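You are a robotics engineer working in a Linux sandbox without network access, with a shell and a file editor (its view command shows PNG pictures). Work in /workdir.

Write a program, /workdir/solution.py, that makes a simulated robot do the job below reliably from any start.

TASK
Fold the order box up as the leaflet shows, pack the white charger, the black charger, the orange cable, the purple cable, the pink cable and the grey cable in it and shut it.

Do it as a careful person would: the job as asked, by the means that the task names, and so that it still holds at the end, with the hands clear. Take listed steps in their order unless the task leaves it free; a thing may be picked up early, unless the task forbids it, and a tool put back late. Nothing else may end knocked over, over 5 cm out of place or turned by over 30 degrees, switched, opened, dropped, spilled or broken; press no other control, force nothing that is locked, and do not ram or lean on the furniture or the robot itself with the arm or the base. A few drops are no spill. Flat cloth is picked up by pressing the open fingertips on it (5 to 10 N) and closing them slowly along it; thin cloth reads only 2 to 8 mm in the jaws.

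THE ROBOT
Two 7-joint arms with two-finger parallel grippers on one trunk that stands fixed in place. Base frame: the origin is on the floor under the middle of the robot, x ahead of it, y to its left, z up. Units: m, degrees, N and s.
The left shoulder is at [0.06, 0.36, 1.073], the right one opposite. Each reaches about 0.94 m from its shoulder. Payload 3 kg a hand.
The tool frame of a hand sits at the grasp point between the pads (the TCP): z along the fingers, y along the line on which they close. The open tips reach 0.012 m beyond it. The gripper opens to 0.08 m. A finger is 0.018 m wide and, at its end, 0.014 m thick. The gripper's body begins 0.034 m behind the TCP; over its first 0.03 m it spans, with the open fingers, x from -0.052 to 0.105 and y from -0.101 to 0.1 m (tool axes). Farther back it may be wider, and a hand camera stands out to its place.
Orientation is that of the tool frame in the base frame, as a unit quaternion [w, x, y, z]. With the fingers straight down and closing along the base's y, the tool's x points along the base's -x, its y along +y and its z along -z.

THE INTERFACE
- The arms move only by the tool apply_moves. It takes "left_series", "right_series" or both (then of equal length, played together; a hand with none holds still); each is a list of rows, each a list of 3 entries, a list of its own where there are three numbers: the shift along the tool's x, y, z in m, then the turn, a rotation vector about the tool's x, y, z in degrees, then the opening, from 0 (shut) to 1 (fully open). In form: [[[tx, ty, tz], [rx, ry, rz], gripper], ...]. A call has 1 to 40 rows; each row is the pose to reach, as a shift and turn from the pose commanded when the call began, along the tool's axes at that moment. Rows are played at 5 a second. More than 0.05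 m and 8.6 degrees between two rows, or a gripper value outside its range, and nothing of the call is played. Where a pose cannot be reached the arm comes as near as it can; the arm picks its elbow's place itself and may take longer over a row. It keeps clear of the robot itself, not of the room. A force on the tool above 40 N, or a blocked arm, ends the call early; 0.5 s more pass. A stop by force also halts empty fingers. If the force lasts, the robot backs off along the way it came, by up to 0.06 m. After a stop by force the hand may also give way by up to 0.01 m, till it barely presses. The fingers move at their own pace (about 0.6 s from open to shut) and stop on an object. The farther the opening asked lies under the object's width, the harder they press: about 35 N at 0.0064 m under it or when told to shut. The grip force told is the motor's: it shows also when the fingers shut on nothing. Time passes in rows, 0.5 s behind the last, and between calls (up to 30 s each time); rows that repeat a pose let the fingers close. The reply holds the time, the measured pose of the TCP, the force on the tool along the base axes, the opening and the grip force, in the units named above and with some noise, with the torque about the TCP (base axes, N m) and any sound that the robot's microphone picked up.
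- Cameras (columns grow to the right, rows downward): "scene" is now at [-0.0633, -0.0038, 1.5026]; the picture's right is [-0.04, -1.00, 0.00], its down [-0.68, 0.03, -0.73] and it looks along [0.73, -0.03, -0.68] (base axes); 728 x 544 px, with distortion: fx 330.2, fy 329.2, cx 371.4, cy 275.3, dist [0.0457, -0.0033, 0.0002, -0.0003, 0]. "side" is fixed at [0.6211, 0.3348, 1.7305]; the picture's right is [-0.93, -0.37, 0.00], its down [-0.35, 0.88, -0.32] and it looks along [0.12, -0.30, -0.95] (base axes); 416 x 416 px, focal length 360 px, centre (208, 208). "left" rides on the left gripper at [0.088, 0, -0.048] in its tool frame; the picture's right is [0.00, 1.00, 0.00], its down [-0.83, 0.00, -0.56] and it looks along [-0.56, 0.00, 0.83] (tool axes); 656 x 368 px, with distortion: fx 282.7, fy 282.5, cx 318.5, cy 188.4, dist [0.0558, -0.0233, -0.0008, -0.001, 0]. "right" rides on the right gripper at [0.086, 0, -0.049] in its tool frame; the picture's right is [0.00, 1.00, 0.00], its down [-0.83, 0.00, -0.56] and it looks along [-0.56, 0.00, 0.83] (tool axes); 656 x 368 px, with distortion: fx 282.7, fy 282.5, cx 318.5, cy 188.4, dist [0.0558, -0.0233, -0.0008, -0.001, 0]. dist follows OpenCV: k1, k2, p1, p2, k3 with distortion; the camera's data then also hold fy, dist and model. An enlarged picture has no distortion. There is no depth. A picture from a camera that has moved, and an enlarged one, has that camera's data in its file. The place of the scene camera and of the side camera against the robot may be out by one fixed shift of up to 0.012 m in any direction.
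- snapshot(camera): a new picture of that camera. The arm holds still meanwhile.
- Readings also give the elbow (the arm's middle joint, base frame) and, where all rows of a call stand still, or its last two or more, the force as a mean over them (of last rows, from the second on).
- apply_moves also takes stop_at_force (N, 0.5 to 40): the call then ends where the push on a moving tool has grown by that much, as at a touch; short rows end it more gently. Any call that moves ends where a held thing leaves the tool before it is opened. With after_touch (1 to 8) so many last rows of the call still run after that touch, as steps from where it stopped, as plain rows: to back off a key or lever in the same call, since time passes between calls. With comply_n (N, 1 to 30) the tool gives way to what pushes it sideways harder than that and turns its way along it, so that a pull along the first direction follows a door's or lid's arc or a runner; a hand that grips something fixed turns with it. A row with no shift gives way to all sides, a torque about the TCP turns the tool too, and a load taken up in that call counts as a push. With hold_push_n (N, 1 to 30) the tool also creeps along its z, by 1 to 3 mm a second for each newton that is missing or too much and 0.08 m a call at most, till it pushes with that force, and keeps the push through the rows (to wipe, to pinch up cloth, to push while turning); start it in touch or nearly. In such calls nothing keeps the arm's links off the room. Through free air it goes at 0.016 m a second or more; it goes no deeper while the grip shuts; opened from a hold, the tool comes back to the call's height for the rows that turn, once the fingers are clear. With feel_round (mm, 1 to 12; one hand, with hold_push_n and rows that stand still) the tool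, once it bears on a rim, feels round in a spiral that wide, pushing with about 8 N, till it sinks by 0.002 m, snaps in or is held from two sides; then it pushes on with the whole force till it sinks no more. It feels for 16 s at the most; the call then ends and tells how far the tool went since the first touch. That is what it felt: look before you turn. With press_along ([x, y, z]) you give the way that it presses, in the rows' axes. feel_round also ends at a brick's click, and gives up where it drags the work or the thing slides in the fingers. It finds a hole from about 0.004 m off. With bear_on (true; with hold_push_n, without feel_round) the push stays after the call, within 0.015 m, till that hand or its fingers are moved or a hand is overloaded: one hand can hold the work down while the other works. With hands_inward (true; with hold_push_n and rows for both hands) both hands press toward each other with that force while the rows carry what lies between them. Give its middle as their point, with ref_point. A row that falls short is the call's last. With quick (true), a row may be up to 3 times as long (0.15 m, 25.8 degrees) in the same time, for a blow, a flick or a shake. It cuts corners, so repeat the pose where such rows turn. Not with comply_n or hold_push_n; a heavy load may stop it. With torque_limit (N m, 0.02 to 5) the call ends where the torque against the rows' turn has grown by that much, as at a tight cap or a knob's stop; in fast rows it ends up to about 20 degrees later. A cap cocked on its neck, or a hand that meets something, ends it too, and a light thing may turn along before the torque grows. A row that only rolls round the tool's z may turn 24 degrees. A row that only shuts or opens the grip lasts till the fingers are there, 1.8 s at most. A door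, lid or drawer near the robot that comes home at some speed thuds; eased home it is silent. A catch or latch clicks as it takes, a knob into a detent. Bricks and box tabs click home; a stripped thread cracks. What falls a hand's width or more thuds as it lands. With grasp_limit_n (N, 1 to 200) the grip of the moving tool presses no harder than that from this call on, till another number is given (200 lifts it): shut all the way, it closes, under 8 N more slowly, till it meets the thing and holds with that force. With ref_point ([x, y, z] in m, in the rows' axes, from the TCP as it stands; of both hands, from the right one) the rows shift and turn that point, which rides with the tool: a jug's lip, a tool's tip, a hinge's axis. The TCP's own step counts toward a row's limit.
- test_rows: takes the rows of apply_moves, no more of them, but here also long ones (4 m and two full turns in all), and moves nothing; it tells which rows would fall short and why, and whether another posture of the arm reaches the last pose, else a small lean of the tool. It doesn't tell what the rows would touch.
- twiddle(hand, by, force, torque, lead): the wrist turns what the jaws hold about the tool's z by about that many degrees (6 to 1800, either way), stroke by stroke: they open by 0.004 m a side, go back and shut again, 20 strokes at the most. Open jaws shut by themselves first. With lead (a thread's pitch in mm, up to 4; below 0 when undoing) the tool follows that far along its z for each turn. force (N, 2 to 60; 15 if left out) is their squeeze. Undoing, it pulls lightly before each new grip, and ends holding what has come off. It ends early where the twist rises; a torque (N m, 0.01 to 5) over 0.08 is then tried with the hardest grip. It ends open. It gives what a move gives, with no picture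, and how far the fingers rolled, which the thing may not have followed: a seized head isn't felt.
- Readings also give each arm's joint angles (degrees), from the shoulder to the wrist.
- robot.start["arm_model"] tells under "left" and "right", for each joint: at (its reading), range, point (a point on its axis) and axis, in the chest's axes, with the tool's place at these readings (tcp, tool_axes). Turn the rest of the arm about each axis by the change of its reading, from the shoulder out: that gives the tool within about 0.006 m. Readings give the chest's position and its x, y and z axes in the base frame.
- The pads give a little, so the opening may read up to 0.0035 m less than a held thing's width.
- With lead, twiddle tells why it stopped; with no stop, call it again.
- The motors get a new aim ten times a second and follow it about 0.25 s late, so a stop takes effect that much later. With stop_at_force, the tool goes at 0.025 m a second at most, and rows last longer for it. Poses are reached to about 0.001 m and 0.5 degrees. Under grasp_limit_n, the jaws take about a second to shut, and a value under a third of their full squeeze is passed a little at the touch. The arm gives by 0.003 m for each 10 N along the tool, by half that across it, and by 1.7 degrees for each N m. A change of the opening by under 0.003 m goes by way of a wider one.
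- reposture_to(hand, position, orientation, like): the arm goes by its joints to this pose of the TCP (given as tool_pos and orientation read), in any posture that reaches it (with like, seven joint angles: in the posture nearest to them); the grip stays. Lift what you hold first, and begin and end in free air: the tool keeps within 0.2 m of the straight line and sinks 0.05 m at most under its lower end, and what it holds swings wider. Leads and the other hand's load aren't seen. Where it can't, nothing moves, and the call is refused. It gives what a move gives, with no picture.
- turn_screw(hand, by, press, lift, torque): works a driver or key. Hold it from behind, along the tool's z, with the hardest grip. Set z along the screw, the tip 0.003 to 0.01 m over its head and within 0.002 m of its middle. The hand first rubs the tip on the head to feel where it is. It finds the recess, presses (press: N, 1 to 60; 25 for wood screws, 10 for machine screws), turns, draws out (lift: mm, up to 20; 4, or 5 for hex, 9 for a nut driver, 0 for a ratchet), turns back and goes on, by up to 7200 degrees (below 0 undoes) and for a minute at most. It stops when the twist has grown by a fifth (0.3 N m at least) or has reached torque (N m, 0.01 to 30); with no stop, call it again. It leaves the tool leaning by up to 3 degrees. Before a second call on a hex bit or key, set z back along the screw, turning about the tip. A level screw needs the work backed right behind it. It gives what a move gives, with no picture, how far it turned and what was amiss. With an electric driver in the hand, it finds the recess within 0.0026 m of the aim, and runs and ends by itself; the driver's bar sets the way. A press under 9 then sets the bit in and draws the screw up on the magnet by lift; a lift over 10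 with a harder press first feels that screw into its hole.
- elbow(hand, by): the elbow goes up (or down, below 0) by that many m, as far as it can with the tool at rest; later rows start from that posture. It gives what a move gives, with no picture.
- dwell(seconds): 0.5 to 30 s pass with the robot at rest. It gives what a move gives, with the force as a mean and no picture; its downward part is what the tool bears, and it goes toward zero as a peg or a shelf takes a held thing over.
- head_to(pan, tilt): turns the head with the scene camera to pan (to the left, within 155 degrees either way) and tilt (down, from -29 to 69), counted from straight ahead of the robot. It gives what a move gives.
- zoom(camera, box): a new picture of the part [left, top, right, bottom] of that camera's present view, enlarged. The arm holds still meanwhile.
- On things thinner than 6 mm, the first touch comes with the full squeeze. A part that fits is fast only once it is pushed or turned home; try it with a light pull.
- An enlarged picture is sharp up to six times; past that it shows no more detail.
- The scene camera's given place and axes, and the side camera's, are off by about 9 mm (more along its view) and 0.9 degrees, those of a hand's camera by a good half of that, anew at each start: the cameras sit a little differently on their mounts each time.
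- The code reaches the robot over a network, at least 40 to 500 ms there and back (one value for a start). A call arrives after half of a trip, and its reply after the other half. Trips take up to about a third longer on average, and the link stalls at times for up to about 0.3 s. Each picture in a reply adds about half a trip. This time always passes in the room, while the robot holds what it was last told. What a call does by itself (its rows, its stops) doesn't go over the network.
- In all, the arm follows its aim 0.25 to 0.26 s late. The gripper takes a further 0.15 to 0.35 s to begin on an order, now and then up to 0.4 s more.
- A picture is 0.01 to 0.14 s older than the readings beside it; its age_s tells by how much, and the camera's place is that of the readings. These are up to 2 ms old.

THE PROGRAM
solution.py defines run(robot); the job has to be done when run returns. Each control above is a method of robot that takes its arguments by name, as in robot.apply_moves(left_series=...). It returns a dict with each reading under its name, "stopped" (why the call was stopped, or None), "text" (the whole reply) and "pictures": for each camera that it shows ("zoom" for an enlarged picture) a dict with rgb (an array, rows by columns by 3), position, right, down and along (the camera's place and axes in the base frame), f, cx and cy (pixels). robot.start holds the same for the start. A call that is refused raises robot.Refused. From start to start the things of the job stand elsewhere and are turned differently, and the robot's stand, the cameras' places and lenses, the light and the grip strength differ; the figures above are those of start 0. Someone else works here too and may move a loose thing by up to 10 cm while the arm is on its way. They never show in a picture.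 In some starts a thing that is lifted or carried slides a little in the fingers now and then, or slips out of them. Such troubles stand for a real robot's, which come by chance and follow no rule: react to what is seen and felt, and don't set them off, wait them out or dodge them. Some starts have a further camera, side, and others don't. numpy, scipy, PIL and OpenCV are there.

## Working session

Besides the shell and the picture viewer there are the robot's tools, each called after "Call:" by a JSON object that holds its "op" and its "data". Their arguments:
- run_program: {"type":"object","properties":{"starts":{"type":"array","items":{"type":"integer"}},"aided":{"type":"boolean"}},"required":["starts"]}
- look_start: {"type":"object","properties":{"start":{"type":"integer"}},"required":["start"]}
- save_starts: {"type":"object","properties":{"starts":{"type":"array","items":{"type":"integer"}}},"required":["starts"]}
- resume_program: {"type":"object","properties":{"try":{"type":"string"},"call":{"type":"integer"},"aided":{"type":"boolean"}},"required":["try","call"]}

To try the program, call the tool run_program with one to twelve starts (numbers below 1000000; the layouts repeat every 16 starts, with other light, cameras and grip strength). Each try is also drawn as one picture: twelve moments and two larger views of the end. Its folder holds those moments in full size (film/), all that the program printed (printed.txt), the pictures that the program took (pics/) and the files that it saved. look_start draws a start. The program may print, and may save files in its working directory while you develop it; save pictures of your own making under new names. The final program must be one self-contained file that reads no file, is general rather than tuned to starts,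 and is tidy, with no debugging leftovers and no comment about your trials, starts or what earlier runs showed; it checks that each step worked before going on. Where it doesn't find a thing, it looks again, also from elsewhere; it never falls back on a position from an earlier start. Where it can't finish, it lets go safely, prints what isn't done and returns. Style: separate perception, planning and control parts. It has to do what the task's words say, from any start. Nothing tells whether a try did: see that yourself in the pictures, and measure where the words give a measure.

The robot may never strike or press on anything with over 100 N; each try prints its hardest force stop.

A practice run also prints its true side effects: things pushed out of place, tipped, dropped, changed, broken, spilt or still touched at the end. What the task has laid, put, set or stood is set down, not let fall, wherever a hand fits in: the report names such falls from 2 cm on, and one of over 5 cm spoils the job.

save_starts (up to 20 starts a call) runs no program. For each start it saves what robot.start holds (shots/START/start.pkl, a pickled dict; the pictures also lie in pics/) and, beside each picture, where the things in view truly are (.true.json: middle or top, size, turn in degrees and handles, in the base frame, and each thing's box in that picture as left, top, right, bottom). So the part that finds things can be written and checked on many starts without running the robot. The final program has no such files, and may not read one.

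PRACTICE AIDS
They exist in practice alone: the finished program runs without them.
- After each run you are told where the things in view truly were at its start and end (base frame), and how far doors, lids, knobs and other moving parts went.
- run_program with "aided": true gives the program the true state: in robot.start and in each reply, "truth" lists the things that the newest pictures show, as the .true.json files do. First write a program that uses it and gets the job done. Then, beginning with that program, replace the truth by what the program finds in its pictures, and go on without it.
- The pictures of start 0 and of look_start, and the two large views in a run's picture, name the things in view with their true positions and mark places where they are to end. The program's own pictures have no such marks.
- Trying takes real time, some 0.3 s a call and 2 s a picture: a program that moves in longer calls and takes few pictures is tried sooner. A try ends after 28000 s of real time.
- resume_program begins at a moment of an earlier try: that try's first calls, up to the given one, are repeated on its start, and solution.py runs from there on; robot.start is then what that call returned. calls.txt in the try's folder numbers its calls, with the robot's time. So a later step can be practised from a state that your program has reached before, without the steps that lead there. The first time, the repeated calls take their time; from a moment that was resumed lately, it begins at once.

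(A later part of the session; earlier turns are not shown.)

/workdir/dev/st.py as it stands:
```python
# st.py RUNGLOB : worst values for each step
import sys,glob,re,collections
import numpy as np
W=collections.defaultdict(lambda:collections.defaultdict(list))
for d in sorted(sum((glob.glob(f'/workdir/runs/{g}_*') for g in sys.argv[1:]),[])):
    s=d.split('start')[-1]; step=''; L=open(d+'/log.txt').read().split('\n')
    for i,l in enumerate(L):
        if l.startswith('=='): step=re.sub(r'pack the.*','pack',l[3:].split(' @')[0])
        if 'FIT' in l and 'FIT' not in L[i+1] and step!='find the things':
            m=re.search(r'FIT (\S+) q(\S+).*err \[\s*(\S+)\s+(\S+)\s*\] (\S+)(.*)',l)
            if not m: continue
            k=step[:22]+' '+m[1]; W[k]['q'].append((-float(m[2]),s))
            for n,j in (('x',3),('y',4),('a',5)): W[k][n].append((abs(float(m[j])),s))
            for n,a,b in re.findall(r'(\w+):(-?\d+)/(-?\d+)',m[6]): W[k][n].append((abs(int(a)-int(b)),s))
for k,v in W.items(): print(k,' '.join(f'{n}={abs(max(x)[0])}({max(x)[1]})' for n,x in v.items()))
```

```bash
cd /workdir && rm -rf /tmp/src_065; cp -r src /tmp/src_065; grep -c leant runs/065*/log.txt | grep -v ':0'; grep -h '!!' runs/065*/log.txt | grep -vE "changed by as much|held thing left|heard: click" | sed -E 's/[0-9.]+/N/g' | sort | uniq -c | cut -c1-200; dev/lg 065_start97 '== raise' | head -30; python3 dev/st.py 065 | cut -c1-140
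```

```text
== raise the sides @99
100 t227 raise_sides:1888 B627,44,18 | l:51,46,86 r:-159,-24,82
101 t228 raise_sides:1889 B627,44,18 | l:52,46,27 r:-159,-25,25
102 t230 raise_sides:1890 B629,44,18 | l:51,45,17 F-7,5,22
103 t233 raise_sides:1891 B630,44,18 | l:52,45,16 F-3,2,20 r:-149,-24,8 F-7,-1,3
104 t241 raise_sides:1892 B631,44,18 | l:51,45,16 F-1,2,19 r:-142,-23,80
105 t243 raise_sides:1893 B629,44,18 | l:49,46,22
106 t245 raise_sides:1888 B629,44,18 | l:157,25,84 r:-57,-45,84
107 t246 raise_sides:1889 B629,44,18 | l:155,25,26 r:-56,-44,24
108 t248 raise_sides:1890 B629,45,18 | r:-57,-45,17 F-8,-4,24
109 t250 raise_sides:1891 B627,45,19 RS=3 | l:149,25,16 F17,2,0 r:-56,-44,16 F-9,-3,25
110 t260 raise_sides:1892 B627,46,19 RS=75 RFE=-4 RBE=-4 | l:134,21,81 r:-56,-45,16 F-8,-2,24
111 t261 raise_sides:1893 B627,45,19 RS=75 RFE=-4 RBE=-4 | r:-56,-45,22
112 t265 look_from_ends:1846 B627,45,19 RFE=-4 RBE=-4 | l:3,183,113 g70 r:-5,-159,114 g70
 FIT l+r q0.84 [626.9 45.2 740.1] 18.6 err [-0. 0.2] -0.4 
 FIT l+r q1.00 [626.6 45.2 740.1] 18.5 err [-0.4 0.3] -0.5 LS:1/0 RS:72/75
PRINT Not done yet: raise the sides.
115 t270 raise_sides:1888 B627,45,19 RS=75 RFE=-4 RBE=-4 | l:53,45,83 r:-159,-23,81 g79
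116 t271 raise_sides:1889 B627,45,19 RS=75 RFE=-4 RBE=-4 | l:54,44,26 r:-158,-22,25 g79
117 t273 raise_sides:1890 B628,45,19 RS=75 RFE=-4 RBE=-4 | l:53,43,16 F-5,3,20
118 t276 raise_sides:1891 B630,46,19 RS=75 RFE=-4 RBE=-4 | l:53,43,16 F0,2,19 r:-150,-24,9 F-9,-1,1 g78.5
119 t284 raise_sides:1892 B632,46,19 LS=74 RS=75 LFE=-2 RFE=-4 LBE=-2 RBE=-4 | l:54,44,16 F6,0,18 r:-141,-23,80
120 t286 raise_sides:1893 B627,45,19 LS=74 RS=75 LFE=-2 RFE=-4 LBE=-2 RBE=-4 | l:53,44,22
121 t290 look_from_ends:1846 B627,45,19 LFE=-2 RFE=-4 RBE=-4 | l:1,184,114 g69.7 r:-3,-158,113 g69.7
 FIT l+r q1.00 [626.3 44.8 740.1] 18.7 err [-0.7 0. ] -0.3 
 FIT l+r q1.00 [626.6 44.9 740.1] 18.8 err [-0.4 0.1] -0.2 LS:73/74 RS:72/75
== fold in the front ears @123
124 t292 fold_ears:1908 B627,45,19 RBE=-4 | l:1,182,26 g69.7
125 t294 fold_ears:1909 B627,45,19 RBE=-4 | l:0,183,16 F-2,1,12 g69.6
126 t297 fold_ears:1913 B627,45,19 LS=74 LFE=-2 LBE=-2 RBE=-4 | l:0,183,16 F-1,0,11 g69.6 r:-133,-104,83 g46.1
lay out the blank l+r q=0.65(110) x=1.9(110) y=2.5(109) a=0.6(108)
raise the sides l+r q=0.96(109) x=1.0(110) y=2.1(109) a=0.6(105) LS=5(105) RS=8(111)
fold in the front ears l+r q=0.94(105) x=1.1(110) y=1.5(109) a=0.5(109) LS=5(105) RS=8(111) LFE=7(106) RFE=6(97)
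fold in the back ears l+r q=0.96(106) x=1.0(110) y=2.3(109) a=0.3(110) LS=2(105) RS=1(97) LBE=2(107) RBE=6(105)
fold the front wall l+r q=0.98(111) x=1.7(110) y=1.8(109) a=0.7(110)
crease the back wall a s q=0.73(97) x=1.4(108) y=3.6(110) a=0.6(108) BW=31(108)
crease the lid's wings l+r+s q=0.76(111) x=1.1(108) y=1.4(107) a=0.5(108) BW=1(97)
crease the lid's wings s q=0.8(109) x=1.3(108) y=1.4(111) a=0.8(108) BW=1(108) LW=1(97) RW=2(107)
pack r+s q=0.61(106) x=1.8(108) y=1.5(110) a=1.2(107)
swing the lid over s q=0.8(111) x=1.3(108) y=1.5(111) a=0.7(108) BW=1(107)
swing the lid over l+r+s q=0.56(97) x=0.7(107) y=2.0(106) a=0.9(105) BW=2(111) LID=3(111) LW=10(97) RW=2(107)
tuck in the flap l+r+s q=0.69(109) x=1.2(97) y=2.3(111) a=0.7(105) LID=1(111)
tuck in the flap s q=0.93(106) x=1.3(111) y=1.8(111) a=0.5(111) LID=2(111)
pack s q=0.7(110) x=1.2(110) y=1.1(110) a=1.0(110)
make room s q=1.0(108) x=0.3(108) y=1.2(108) a=0.7(108)
```

```bash
cd /workdir && for s in 106 108 110; do dev/lg 065_start$s | grep -B4 -A16 'PRINT Trouble.*held thing' | sed -E 's/ B[0-9]+,[-0-9]+,[-0-9]+//; s/ (BW|LID|LW|RW|FL|WT|IW)=[-0-9]+//g' | grep -v 'FIT\|changed by' | cut -c1-150; echo; done
```

```text
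212 t529 pick:1666 | r:-243,-253,18 g26.1
213 t530 pick:1667 | r:-244,-253,49 g26.1
214 t534 bring:1674 | r:-36,-64,82 g0
 !! ['stopped in row 18 (right hand): the held thing left the tool
PRINT Trouble while trying to pack the pink cable: stopped in row 18 (right hand): the held thing left the tool
215 t536 retreat:1401 | r:-37,-65,142 g0
216 t542 park:1480 | r:-735,68,313
217 t543 park:1485 | r:-732,68,312 J-16,-33,-27,151,-16,60,-30
 ITEMS s pin:0.74[1. 0.]-1 gre:0.83[3. 0.]3
220 t550 look_into_box:1551 | r:0,9,177
 ITEMS rC bla:0.74[2. -0.]3 ora:0.62[1. 0.]2 pur:0.82[1. -1.]0 whi:0.71[4. 1.]2
223 t554 aim:1650 | r:-138,-70,163
 ITEMS r pin:0.72[2. 1.]-1
225 t557 pick:1661 | r:-107,-139,82 g49.5
226 t561 pick:1663 | r:-107,-139,20 g49.5
227 t563 pick:1666 | r:-107,-139,20 g26.2
228 t565 pick:1667 | r:-107,-139,81 g26.2
229 t568 bring:1674 | r:0,-32,82 F2,0,0 g26.2
230 t572 bring:1675 | r:0,-33,23 g26.2

214 t603 pick:1666 | r:-344,-203,17 g26.2
215 t604 pick:1667 | r:-343,-203,49 g26.2
216 t609 bring:1674 | r:-55,-42,83 g0
 !! ['stopped in row 20 (right hand): the held thing left the tool
PRINT Trouble while trying to pack the orange cable: stopped in row 20 (right hand): the held thing left the tool
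217 t611 retreat:1401 | r:-57,-44,142 g0
218 t617 park:1480 | r:-737,80,312
219 t618 park:1485 | r:-734,78,313 J-16,-33,-27,150,-16,61,-30
 ITEMS s ora:0.78[2. 1.]0 pur:0.82[4. 1.]-1 pin:0.76[3. 2.]1 gre:0.82[2. 1.]-2
222 t627 look_into_box:1551 | r:0,8,177
 ITEMS rC bla:0.78[0. 1.]-1 whi:0.76[1. 2.]1
225 t634 aim:1650 | r:-203,-79,163
 ITEMS r ora:0.80[1. 3.]0
227 t638 pick:1661 | r:-126,-83,78
228 t643 pick:1663 | r:-127,-83,18
229 t645 pick:1666 | r:-127,-83,18 g65.1
230 t647 pick:1667 | r:-128,-82,79 g65.1
231 t650 bring:1674 | r:-292,-102,50 g65.1
232 t653 bring:1675 | r:-293,-101,18 g65.1

258 t725 pick:1666 | r:-354,-291,17 g26.5
259 t727 pick:1667 | r:-354,-291,49 g26.5
260 t732 bring:1674 | r:-85,-33,82 g0.2
 !! ['stopped in row 23 (right hand): the held thing left the tool
PRINT Trouble while trying to pack the grey cable: stopped in row 23 (right hand): the held thing left the tool
261 t734 retreat:1401 | r:-87,-33,142 g0.2
262 t740 park:1480 | r:-735,65,314
263 t742 park:1485 | r:-735,61,311 J-16,-33,-27,150,-16,60,-30
 ITEMS s gre:0.81[-2. 1.]0
266 t750 look_into_box:1551 | r:0,10,178
 ITEMS rC bla:0.67[1. -0.]-1 ora:0.59[0. -1.]1 pin:0.77[1. -1.]1 pur:0.83[-1. -2.]2 whi:0.65[2. -0.]-1
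269 t755 aim:1650 | r:-186,-18,163
 ITEMS r gre:0.82[0. 0.]-2
271 t758 pick:1661 | r:-145,-85,78 g48.8
272 t763 pick:1663 | r:-146,-85,18 g48.8
273 t765 pick:1666 | r:-146,-85,18 g26.8
274 t767 pick:1667 | r:-146,-85,79 g26.8
275 t770 bring:1674 | r:-4,42,82 g26.8
276 t775 bring:1675 | r:-6,43,21 g26.5
```

```bash
cd /workdir && wc -l src/*.py && awk 'length>100 {print FILENAME": "FNR}' src/*.py; cat dev/mk; diff -r src /tmp/src_065 && echo same
```

```text
  127 src/a_geometry.py
  113 src/b1_model.py
  311 src/b2_perception.py
  183 src/b3_items.py
   55 src/b4_eyes.py
  284 src/c1_goods.py
  216 src/c2_folds.py
  149 src/d_control.py
  706 src/e_job.py
 2144 total
#!/usr/bin/env python3
# mk [final] [x=extra] [from=RUN:CALL] [stop=title]
import sys,glob,os,base64,zlib,subprocess
os.chdir('/workdir'); o=dict(a.split('=',1) if '=' in a else (a,1) for a in sys.argv[1:])
s=''.join(open(f).read() for f in sorted(glob.glob('src/*.py')))
if 'final' not in o:
    s+=open('dev/dbg.py').read()
    if 'from' in o:
        r,c=o['from'].split(':'); s+='STATE=%r\n'%base64.b64encode(zlib.compress(open(f'runs/{r}/st{int(c):03d}.pk','rb').read()))
    if 'stop' in o: s+='STOP=%r\n'%o['stop']
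    if 'x' in o: s+=open(f"dev/{o['x']}.py").read()
open('solution.py','w').write(s); compile(s,'solution.py','exec')
subprocess.run('python3 -m pyflakes solution.py 2>/dev/null | grep -v redefinition | head',shell=True)
same
```

```bash
cd /workdir && cat src/a_geometry.py src/b1_model.py src/b2_perception.py
```

```text
"""Folds the order box, packs the chargers and the cables and shuts it.

Lengths are in mm and angles in degrees. Heights called z are counted from the table
top. The box frame sits under the middle of the box's base, with y towards the lid.
"""
import re
from collections import Counter, namedtuple
from contextlib import suppress
from copy import copy
from functools import partial
from itertools import product

import cv2
import numpy as np
from scipy.spatial.transform import Rotation

# ======================================================================================
# Geometry
# ======================================================================================

HANDS = ("left", "right")
X, Y, Z = np.eye(3)
FINGERS_DOWN = np.diag([-1.0, 1.0, -1.0])
TIP = 12.2            # from the TCP to the finger tips
FINGER_HALF = 8.6     # half the width of a finger
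FINGER_THICK = 13.3
FULL_GAP = 80.0

Pose = namedtuple("Pose", "p R gap")


class Failed(Exception):
    """A step did not work."""


def sin(degrees):
    return np.sin(np.radians(degrees))


def cos(degrees):
    return np.cos(np.radians(degrees))


def heading(v):
    return float(np.degrees(np.arctan2(v[1], v[0])))


def towards(degrees):
    return np.array([cos(degrees), sin(degrees)])


def wrap(degrees, period=360.0):
    return (degrees + period / 2) % period - period / 2


def unit(v):
    return np.asarray(v, float) / np.linalg.norm(v)


def turn(axis, degrees):
    x, y, z = unit(axis)
    k = np.array([[0, -z, y], [z, 0, -x], [-y, x, 0]])
    return np.eye(3) + sin(degrees) * k + (1 - cos(degrees)) * k @ k


def turn_vector(R):
    return np.degrees(Rotation.from_matrix(R).as_rotvec())


def between(a, b, share):
    swing = Rotation.from_rotvec(np.radians(turn_vector(a.R.T @ b.R)) * share)
    return Pose(a.p + (b.p - a.p) * share, a.R @ swing.as_matrix(),
                a.gap + (b.gap - a.gap) * share)


def shifted(pose, shift):
    return pose._replace(p=pose.p + shift)


def around(xy, reach):
    return [(value - reach, value + reach) for value in xy]


class Frame:
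    """A level frame that lies on the table."""

    def __init__(self, x, y, height, yaw=0.0):
        self.origin = np.array([x, y, height], float)
        self.xy = self.origin[:2]
        self.yaw = float(yaw)
        self.R = turn(Z, yaw)

    def to_base(self, points):
        return self.origin + np.asarray(points, float) @ self.R.T

    def from_base(self, points):
        return (np.asarray(points, float) - self.origin) @ self.R

    def moved(self, x=0.0, y=0.0, yaw=0.0):
        return Frame(*self.to_base([x, y, 0]), self.yaw + yaw)

    def blend(self, other, share):
        return Frame(*(self.origin + (other.origin - self.origin) * share),
                     self.yaw + wrap(other.yaw - self.yaw) * share)

    def near(self, other, distance, angle):
        return (np.linalg.norm(self.xy - other.xy) <= distance
                and abs(wrap(self.yaw - other.yaw)) <= angle)

    def down(self, x, y, z, yaw=0.0, gap=0.0, about_x=0.0, about_y=0.0, edge=(0, 0)):
        """Pose of a hand that points down, leaning about the frame's x and y axes.

        The point of the tips that lies `edge` beside their middle is put at (x, y, z).
        At yaw 0 the fingers close along y and the camera is on the side of -x.
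        """
        lean = turn(X, about_x) @ turn(Y, about_y)
        tcp = np.array([x, y, z]) + lean @ [-edge[0], -edge[1], TIP]
        return Pose(self.to_base(tcp), self.R @ lean @ turn(Z, yaw) @ FINGERS_DOWN, gap)

    def aimed(self, tips, along, camera_side, gap):
        """Pose of a hand whose fingers end at `tips` and point `along`."""
        z = unit(along)
        x = unit(camera_side - z * (z @ camera_side))
        return Pose(self.to_base(tips - z * TIP),
                    self.R @ np.stack([x, np.cross(z, x), z], axis=1), gap)


# ======================================================================================
# The things of the job
# ======================================================================================

CARD = 3.0
WALL = 50.0
HALF_X, HALF_Y = 91.5, 86.5
EAR_Y = 83.3
FRONT_EDGE = -191.4
LID_LENGTH, LID_HALF = 163.5, 87.0
FLAP_LENGTH = 42.0
SIGNS = (-1, 1)

Panel = namedtuple("Panel", "parent hinge outward outline")


def make_panels():
    """The panels of the flat blank, each after the one it hangs on."""
    panels = {}

    def add(name, parent, outward, outline):
        points = np.array(outline, float)
        hinge = np.r_[points[0], CARD / 2]
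        if cv2.contourArea(points.astype(np.float32), oriented=True) < 0:
            points = points[::-1]
        panels[name] = Panel(parent, hinge, outward, points)

    def strip(half, start, end):
        return [(-half, start), (half, start), (half, end), (-half, end)]

    add("base", None, Y, strip(HALF_X, -HALF_Y, HALF_Y))
    add("front", "base", -Y, strip(93, -HALF_Y, -137))
    add("rim", "front", -Y, strip(89, -137, -144))
    add("inner", "rim", -Y, [(-89, -144), (89, -144), (86.6, FRONT_EDGE), (-86.6, FRONT_EDGE)])
    add("back", "base", Y, strip(HALF_X, HALF_Y, 136.5))
    add("lid", "back", Y, strip(LID_HALF, 136.5, 300))
    add("flap", "lid", Y, [(-82, 300), (82, 300), (77.5, 323), (70, 341.2), (-70, 341.2),
                           (-77.5, 323)])
    for sx in SIGNS:
        add(("tab", sx), "inner", -Y, np.add(strip(17.5, FRONT_EDGE, -194.5), (sx * 49.5, 0)))
        add(("side", sx), "base", sx * X, np.multiply(
            [(HALF_X, -EAR_Y), (141.5, -EAR_Y), (141.5, EAR_Y), (HALF_X, EAR_Y)], (sx, 1)))
        add(("wing", sx), "lid", sx * X, np.multiply(
            [(LID_HALF, 142), (103, 149), (118.5, 167.7), (129, 190), (129, 276.2),
             (LID_HALF, 292.4)], (sx, 1)))
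        for sy in SIGNS:
            end = 141.8 - 1.3 * sy
            add(("ear", sx, sy), ("side", sx), sy * Y, np.multiply(
                [(94, EAR_Y), (139.6, EAR_Y), (139.6, end - 18.5), (129.5, end), (94, end)],
                (sx, sy)))
    return panels


PANELS = make_panels()


class Box(namedtuple("Box", "frame folds")):
    """Where the box is, and by how much each panel is folded up."""

    def angle(self, name):
        return self.folds.get(name, 0.0)

    def holds(self, xy):
        """Tells which of the points lie well within the base."""
        return abs((xy - self.frame.xy) @ self.frame.R[:2, :2]).max(axis=-1) < HALF_Y - 8

    def folded(self, folds):
        return Box(self.frame, {**self.folds, **folds})

    def placements(self):
        """For each panel the turn and the shift from the flat blank to the base frame."""
        placed = {None: (self.frame.R, self.frame.origin)}
        for name, panel in PANELS.items():
            R, t = placed[panel.parent]
            if self.folds.get(name):
                fold = turn(np.cross(panel.outward, Z), self.folds[name])
                R, t = R @ fold, R @ (panel.hinge - fold @ panel.hinge) + t
            placed[name] = (R, t)
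        return placed


def both(kind, angle):
    return {(kind, sx): angle for sx in SIGNS}


def oval(length, width, squareness, middle=(0, 0)):
    circle = towards(np.arange(7.5, 360, 15)).T
    return np.sign(circle) * abs(circle) ** (2 / squareness) * [length / 2, width / 2] + middle


PRONGS = 17.0
Kind = namedtuple("Kind", "length width height body prongs")
CHARGER = Kind(40.0, 34.0, 24.0, oval(40, 34, 14), [oval(18, 3.5, 8, (28, 9.5 * s)) for s in SIGNS])
CABLE = Kind(66.0, 27.0, 18.0, oval(66, 26, 2.6), [])
BAND = oval(21, 27.5, 20)
GOODS = {"white charger": CHARGER, "black charger": CHARGER, "orange cable": CABLE,
         "purple cable": CABLE, "pink cable": CABLE, "grey cable": CABLE}


class Item(namedtuple("Item", "name xy yaw")):
    """A charger or a cable: the middle of its body, and where its prongs point."""

    @property
    def kind(self):
        return GOODS[self.name]

    def place(self, points):
        return self.xy + np.asarray(points) @ turn(Z, self.yaw)[:2, :2].T

    def outline(self):
        return self.place(np.concatenate([self.kind.body, *self.kind.prongs]))


# ======================================================================================
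# Perception: pictures
# ======================================================================================

# What the goods lie on: its lightness, redness and blueness, how much each of these counts,
# and how alike a thing must look there to be taken for an item.
Ground = namedtuple("Ground", "tone weight alike")
TABLE_GROUND = Ground(np.zeros(3), np.float32([1, 1, 1]), 0.6)
CARD_GROUND = Ground(np.array([-0.38, 0.36, -0.48]), np.float32([0.3, 1, 1]), 0.5)


class View:
    """A picture with its camera. `mount` is the camera's error: a shift and a turn."""

    def __init__(self, camera, picture, mount):
        self.camera = camera
        self.picture = picture
        self.rgb = np.asarray(picture["rgb"], np.float32)
        self.ground = TABLE_GROUND
        self.blind = (0.0, 0.0)    # the rows between these are not to be used
        self.mount_at(mount)

    def mount_at(self, mount):
        axes = np.array([self.picture[k] for k in ("right", "down", "along")], float)
        self.mount = np.array(mount, float)
        self.position = np.array(self.picture["position"]) * 1000 + self.mount[:3] @ axes
        self.axes = Rotation.from_rotvec(np.radians(self.mount[3:])).as_matrix() @ axes

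    def project(self, points):
        seen = (np.asarray(points) - self.position) @ self.axes.T
        x, y = (np.clip(seen[..., i] / np.maximum(seen[..., 2], 1.0), -8, 8) for i in (0, 1))
        k1, k2, p1, p2, k3 = self.picture.get("dist", np.zeros(5))
        r = np.minimum(x * x + y * y, 2.2)
        radial = 1 + r * (k1 + r * (k2 + r * k3))
        u = x * radial + 2 * p1 * x * y + p2 * (r + 2 * x * x)
        v = y * radial + 2 * p2 * x * y + p1 * (r + 2 * y * y)
        f = self.picture["f"]
        return np.stack([f * u + self.picture["cx"] - 0.5,
                         self.picture.get("fy", f) * v + self.picture["cy"] - 0.5], axis=-1)

    def slant(self, xy, level):
        """How far a point there seems to shift on that level for each mm of its height."""
        return (xy - self.position[:2]) / (self.position[2] - level)

    def shows(self, pixels, border=2):
        rows, columns = self.rgb.shape[:2]
        if self.camera in HANDS:
            rows = 0.72 * rows    # the fingers fill the rest
        u, v = pixels[..., 0], pixels[..., 1]
        return ((u > border) & (u < columns - 1 - border) & (v > border) & (v < rows - border)
                & ((v < self.blind[0]) | (v > self.blind[1])))

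    def read(self, image, pixels):
        pixels = pixels.astype(np.float32)
        return cv2.remap(image, pixels[..., 0], pixels[..., 1], cv2.INTER_LINEAR,
                         borderMode=cv2.BORDER_REPLICATE)

    def grey(self, height):
        """The colour of the table in this picture."""
        smooth = cv2.blur(self.rgb, (3, 3))
        pixels = self.project(Plan((560, 1000), (-420, 520), 5.0).points(height))
        colours = self.read(smooth, pixels)[self.shows(pixels)]
        if len(colours) < 400:
            colours = smooth[::4, ::4].reshape(-1, 3)
        colours = colours[colours[:, 1] >= 0.7 * np.percentile(colours[:, 1], 80)] + 1
        colours = colours[colours[:, 2] >= np.percentile(colours[:, 2], 88)]
        return np.median(colours, axis=0)

    def balance(self, grey):
        """Takes the colour cast out, and marks what is card."""
        self.colour = self.rgb / grey.astype(np.float32)
        self.tan = self.colour[..., 0] - self.colour[..., 2]
        red, green, blue = cv2.split(cv2.GaussianBlur(self.colour, (0, 0), 1.0))
        warmth = (red - blue) / (red + 0.02)
        yellow = (green - blue) / np.maximum(red - blue, 0.02)
        self.card = ((warmth > 0.22) & (warmth < 0.66) & (red - blue > 0.085)
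                     & (yellow > 0.3) & (yellow < 0.85)).astype(np.float32)

    def on_card(self):
        """The same view, set for things that lie on the card."""
        view = copy(self)
        view.ground = CARD_GROUND
        if self.card.any():
            view.colour = self.colour * np.float32(0.64 / np.median(self.colour[self.card > 0, 1]))
        return view


class Plan:
    """A grid over a part of the table. Its rows run along y and its columns along x."""

    def __init__(self, x_range, y_range, cell):
        self.corner = np.array([x_range[0], y_range[0]], float)
        self.cell = cell
        self.xy = np.stack(np.meshgrid(np.arange(*x_range, cell), np.arange(*y_range, cell)), -1)

    def points(self, height):
        return np.dstack([self.xy, np.full(self.xy.shape[:2], height)])

    def of(self, view, image, height, unseen=0.0):
        """The image as it would look from above if all of it lay at that height."""
        pixels = view.project(self.points(height))
        flat = view.read(image, pixels)
        flat[~view.shows(pixels)] = unseen
        return flat

    def mask(self, outlines):
        return fill([(o - self.corner) / self.cell for o in outlines], self.xy.shape[:2])


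def fill(outlines, shape):
    mask = np.zeros(shape, np.uint8)
    for outline in outlines:
        hull = cv2.convexHull(np.round(np.asarray(outline) * 8).astype(np.int32))
        cv2.fillConvexPoly(mask, hull, 1, shift=3)
    return mask


def disc(radius):
    size = 2 * int(round(radius)) + 1
    return cv2.getStructuringElement(cv2.MORPH_ELLIPSE, (size, size))


def shadow(view, points, height):
    """Where the rays from the camera through the points meet a level plane."""
    rays = points - view.position
    return (view.position + rays * (height - view.position[2]) / rays[:, 2:])[:, :2]


# ======================================================================================
# Perception: the box
# ======================================================================================

def faces(view, box):
    """For each panel its placement and the level of the face that the camera sees."""
    for name, (R, t) in box.placements().items():
        if name is not None:
            yield name, R, t, CARD if (view.position - t) @ R[:, 2] > CARD / 2 else 0.0


def raised(points, level):
    return np.c_[points, np.full(len(points), level)]


def face_outlines(view, box):
    return [raised(PANELS[name].outline, level) @ R.T + t for name, R, t, level in faces(view, box)]


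def meets_box(view, box, points):
    """Tells which rays from the camera through the points meet a panel."""
    met = np.zeros(len(points), bool)
    for name, R, t, level in faces(view, box):
        eye, rays = (view.position - t) @ R, (points - view.position) @ R
        spots = eye[:2] + rays[:, :2] * (level - eye[2]) / (rays[:, 2:] + 1e-9)
        outline = PANELS[name].outline
        inside = np.ones(len(points), bool)
        for a, b in zip(outline, np.roll(outline, -1, axis=0)):
            inside &= (spots - a) @ unit([b[1] - a[1], a[0] - b[0]]) < 1.6
        met |= inside
    return met


class Rim:
    """Points on the box's outline in one view, matched to the edges in the picture."""

    def __init__(self, view, box, reach):
        self.view = view
        names, flat, along, out = [], [], [], []
        for index, (name, R, t, level) in enumerate(faces(view, box)):
            outline = raised(PANELS[name].outline, level)
            if abs(unit(R @ outline.mean(0) + t - view.position) @ R[:, 2]) < 0.15:
                continue
            for a, b in zip(outline, np.roll(outline, -1, axis=0)):
                for s in np.arange(3.0, np.linalg.norm(b - a) - 2.5, 5.0):
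                    names.append(index)
                    flat.append(a + unit(b - a) * s)
                along += [R @ unit(b - a)] * (len(flat) - len(along))
                out += [R @ np.cross(unit(b - a), Z)] * (len(flat) - len(out))
        self.panel, self.flat = np.array(names), np.array(flat)
        points = self.points(box)
        side = np.cross(along, points - view.position)
        side *= (np.sign(np.sum(side * out, 1)) / np.linalg.norm(side, axis=1))[:, None]
        pixels = view.project(points)
        self.across = view.project(points + side) - pixels    # pixels for each mm
        self._keep(view.shows(pixels, 5) & ~meets_box(view, box, points + 2.5 * side)
                   & ~meets_box(view, box, points + 7 * side))
        self.expected = len(self.flat)
        self.edge = view.project(self.points(box))
        if self.expected:
            self._match(reach)

    def points(self, box):
        placed = box.placements()
        R, t = (np.array([placed[name][i] for name in PANELS])[self.panel] for i in (0, 1))
        return np.einsum("nij,nj->ni", R, self.flat) + t

    def misses(self, box):
        """How far each point lies from its edge, in mm."""
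        offset = self.view.project(self.points(box)) - self.edge
        return np.sum(offset * self.across, 1) / np.sum(self.across ** 2, 1)

    def _keep(self, chosen):
        self.panel, self.flat = self.panel[chosen], self.flat[chosen]
        self.across = self.across[chosen]

    def _match(self, reach):
        view, rows = self.view, np.arange(self.expected)
        scale = np.linalg.norm(self.across, axis=1, keepdims=True)
        span = np.clip(reach * scale, 2.5, 45.0)
        steps = np.arange(-2 * int(span.max()) - 10, 2 * int(span.max()) + 11) / 2
        pixels = self.edge[:, None] + steps[:, None] * (self.across / scale)[:, None]
        tan = view.read(cv2.GaussianBlur(view.tan, (0, 0), 0.9), pixels)
        inner, outer = np.roll(tan, 6, 1), np.roll(tan, -7, 1)
        drop = (np.roll(tan, 2, 1) - np.roll(tan, -2, 1))
        fits = ((np.roll(view.read(view.card, pixels), 6, 1) > 0.5) & (outer < 0.5 * inner)
                & (abs(steps) <= span) & view.shows(pixels)
                & (drop >= np.roll(drop, 1, 1)) & (drop > np.roll(drop, -1, 1)))
        best = np.argmax(np.where(fits, drop * (1 - 0.4 * abs(steps) / span), -1), 1)
        before, at, after = (drop[rows, best + k] for k in (-1, 0, 1))
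        fine = 0.25 * (before - after) / np.minimum(before - 2 * at + after, -1e-6)
        found = fits[rows, best]
        self.edge = (self.edge + (steps[best] + fine)[:, None] * self.across / scale)[found]
        self._keep(found)


def fit_box(views, box, hinges=(), cameras=(), place=True, height=False, reach=12.0):
    """Fits the box's outline to the pictures.

    Free are the box's place, the height of the table, the named hinges and the mounts
    of the named cameras. Gives the box and the share of its outline that was found.
    """
    spread = np.array([30.0 * place] * 2 + [30.0 * height, 10.0 * place] + [15.0] * len(hinges)
                      + [12.0, 12.0, 12.0, 1.0, 1.0, 1.0] * len(cameras))
    free = np.flatnonzero(spread)
    start, mounts = box, [view.mount for view in views]

    def apply(values):
        for view, mount in zip(views, mounts):
            if view.camera in cameras:
                first = 4 + len(hinges) + 6 * cameras.index(view.camera)
                view.mount_at(mount + values[first:first + 6])
        frame = Frame(*(start.frame.origin + values[:3]), start.frame.yaw + values[3])
        return Box(frame, start.folds).folded(
            {name: start.angle(name) + v for name, v in zip(hinges, values[4:])})

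    def misses(values):
        moved = apply(values)
        return np.concatenate([rim.misses(moved) for rim in rims])

    values = np.zeros(len(spread))
    for span in np.r_[reach, np.geomspace(reach, 3.0, 4)]:
        box = apply(values)
        rims = [Rim(view, box, span) for view in views]
        miss = misses(values)
        if len(miss) < 15:
            return box, 0.0
        slopes = np.stack([(misses(values + 0.05 * np.eye(len(values))[i]) - miss) / 0.05
                           for i in free], axis=1)
        prior, change = np.diag(2.0 / spread[free] ** 2), np.zeros(len(free))
        for tolerance in np.geomspace(span, max(span / 6, 0.8), 8):
            weighted = slopes.T / (1 + ((miss + slopes @ change) / tolerance) ** 2) ** 2
            change = -np.linalg.solve(weighted @ slopes + prior,
                                      weighted @ miss + prior @ values[free])
        values[free] += change
    found = np.sum(abs(misses(values)) < 2.0) / sum(rim.expected for rim in rims)
    return apply(values), float(found)


def search_box(view, box, yaws):
    """Looks for the box, folded as it is, all over the table."""
    height = box.frame.origin[2]
    plan, patch = Plan((330, 1000), (-520, 760), 5.0), Plan((-380, 385), (-380, 385), 5.0)
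    evidence = plan.of(view, view.card - 0.4, height)
    allowed = (abs(plan.xy[..., 0] - 700) < 200) & (abs(plan.xy[..., 1] - 100) < 400)
    best, found = -np.inf, box
    for yaw in yaws:
        turned = box._replace(frame=Frame(*box.frame.origin, yaw))
        shape = patch.mask([shadow(view, outline, height) - box.frame.xy
                            for outline in face_outlines(view, turned)])
        kernel = 2.0 * shape - cv2.dilate(shape, disc(3))
        score = np.where(allowed, cv2.filter2D(evidence, -1, kernel,
                                               borderType=cv2.BORDER_CONSTANT), -np.inf)
        if score.max() > best:
            best, at = score.max(), np.unravel_index(score.argmax(), score.shape)
            found = box._replace(frame=Frame(*plan.xy[at], height, yaw))
    return found


def choose_folds(views, box, options):
    """The box, folded in the way in which it best covers the card in the pictures.

    Among options that look alike, the earlier one is taken.
    """
    boxes = [box.folded(folds) for folds in options]
    scores = np.zeros(len(boxes))
    for view in views:
        rows, columns = view.card.shape
        shown = view.shows(np.dstack(np.meshgrid(range(columns), range(rows))))
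        area = (np.linalg.norm(view.position - box.frame.origin) / view.picture["f"]) ** 2
        evidence = area * (view.card - 0.5) * shown
        for i, option in enumerate(boxes):
            shape = fill([view.project(o) for o in face_outlines(view, option)], view.card.shape)
            scores[i] += evidence[shape > 0].sum()
    return boxes[int(np.argmax(scores > scores.max() - 300))]


def scan_fold(views, box, name):
    now = box.angle(name)
    angles = sorted([now, *range(0, 121, 8)], key=lambda angle: abs(angle - now))
    return choose_folds(views, box, [{name: angle} for angle in angles])
```

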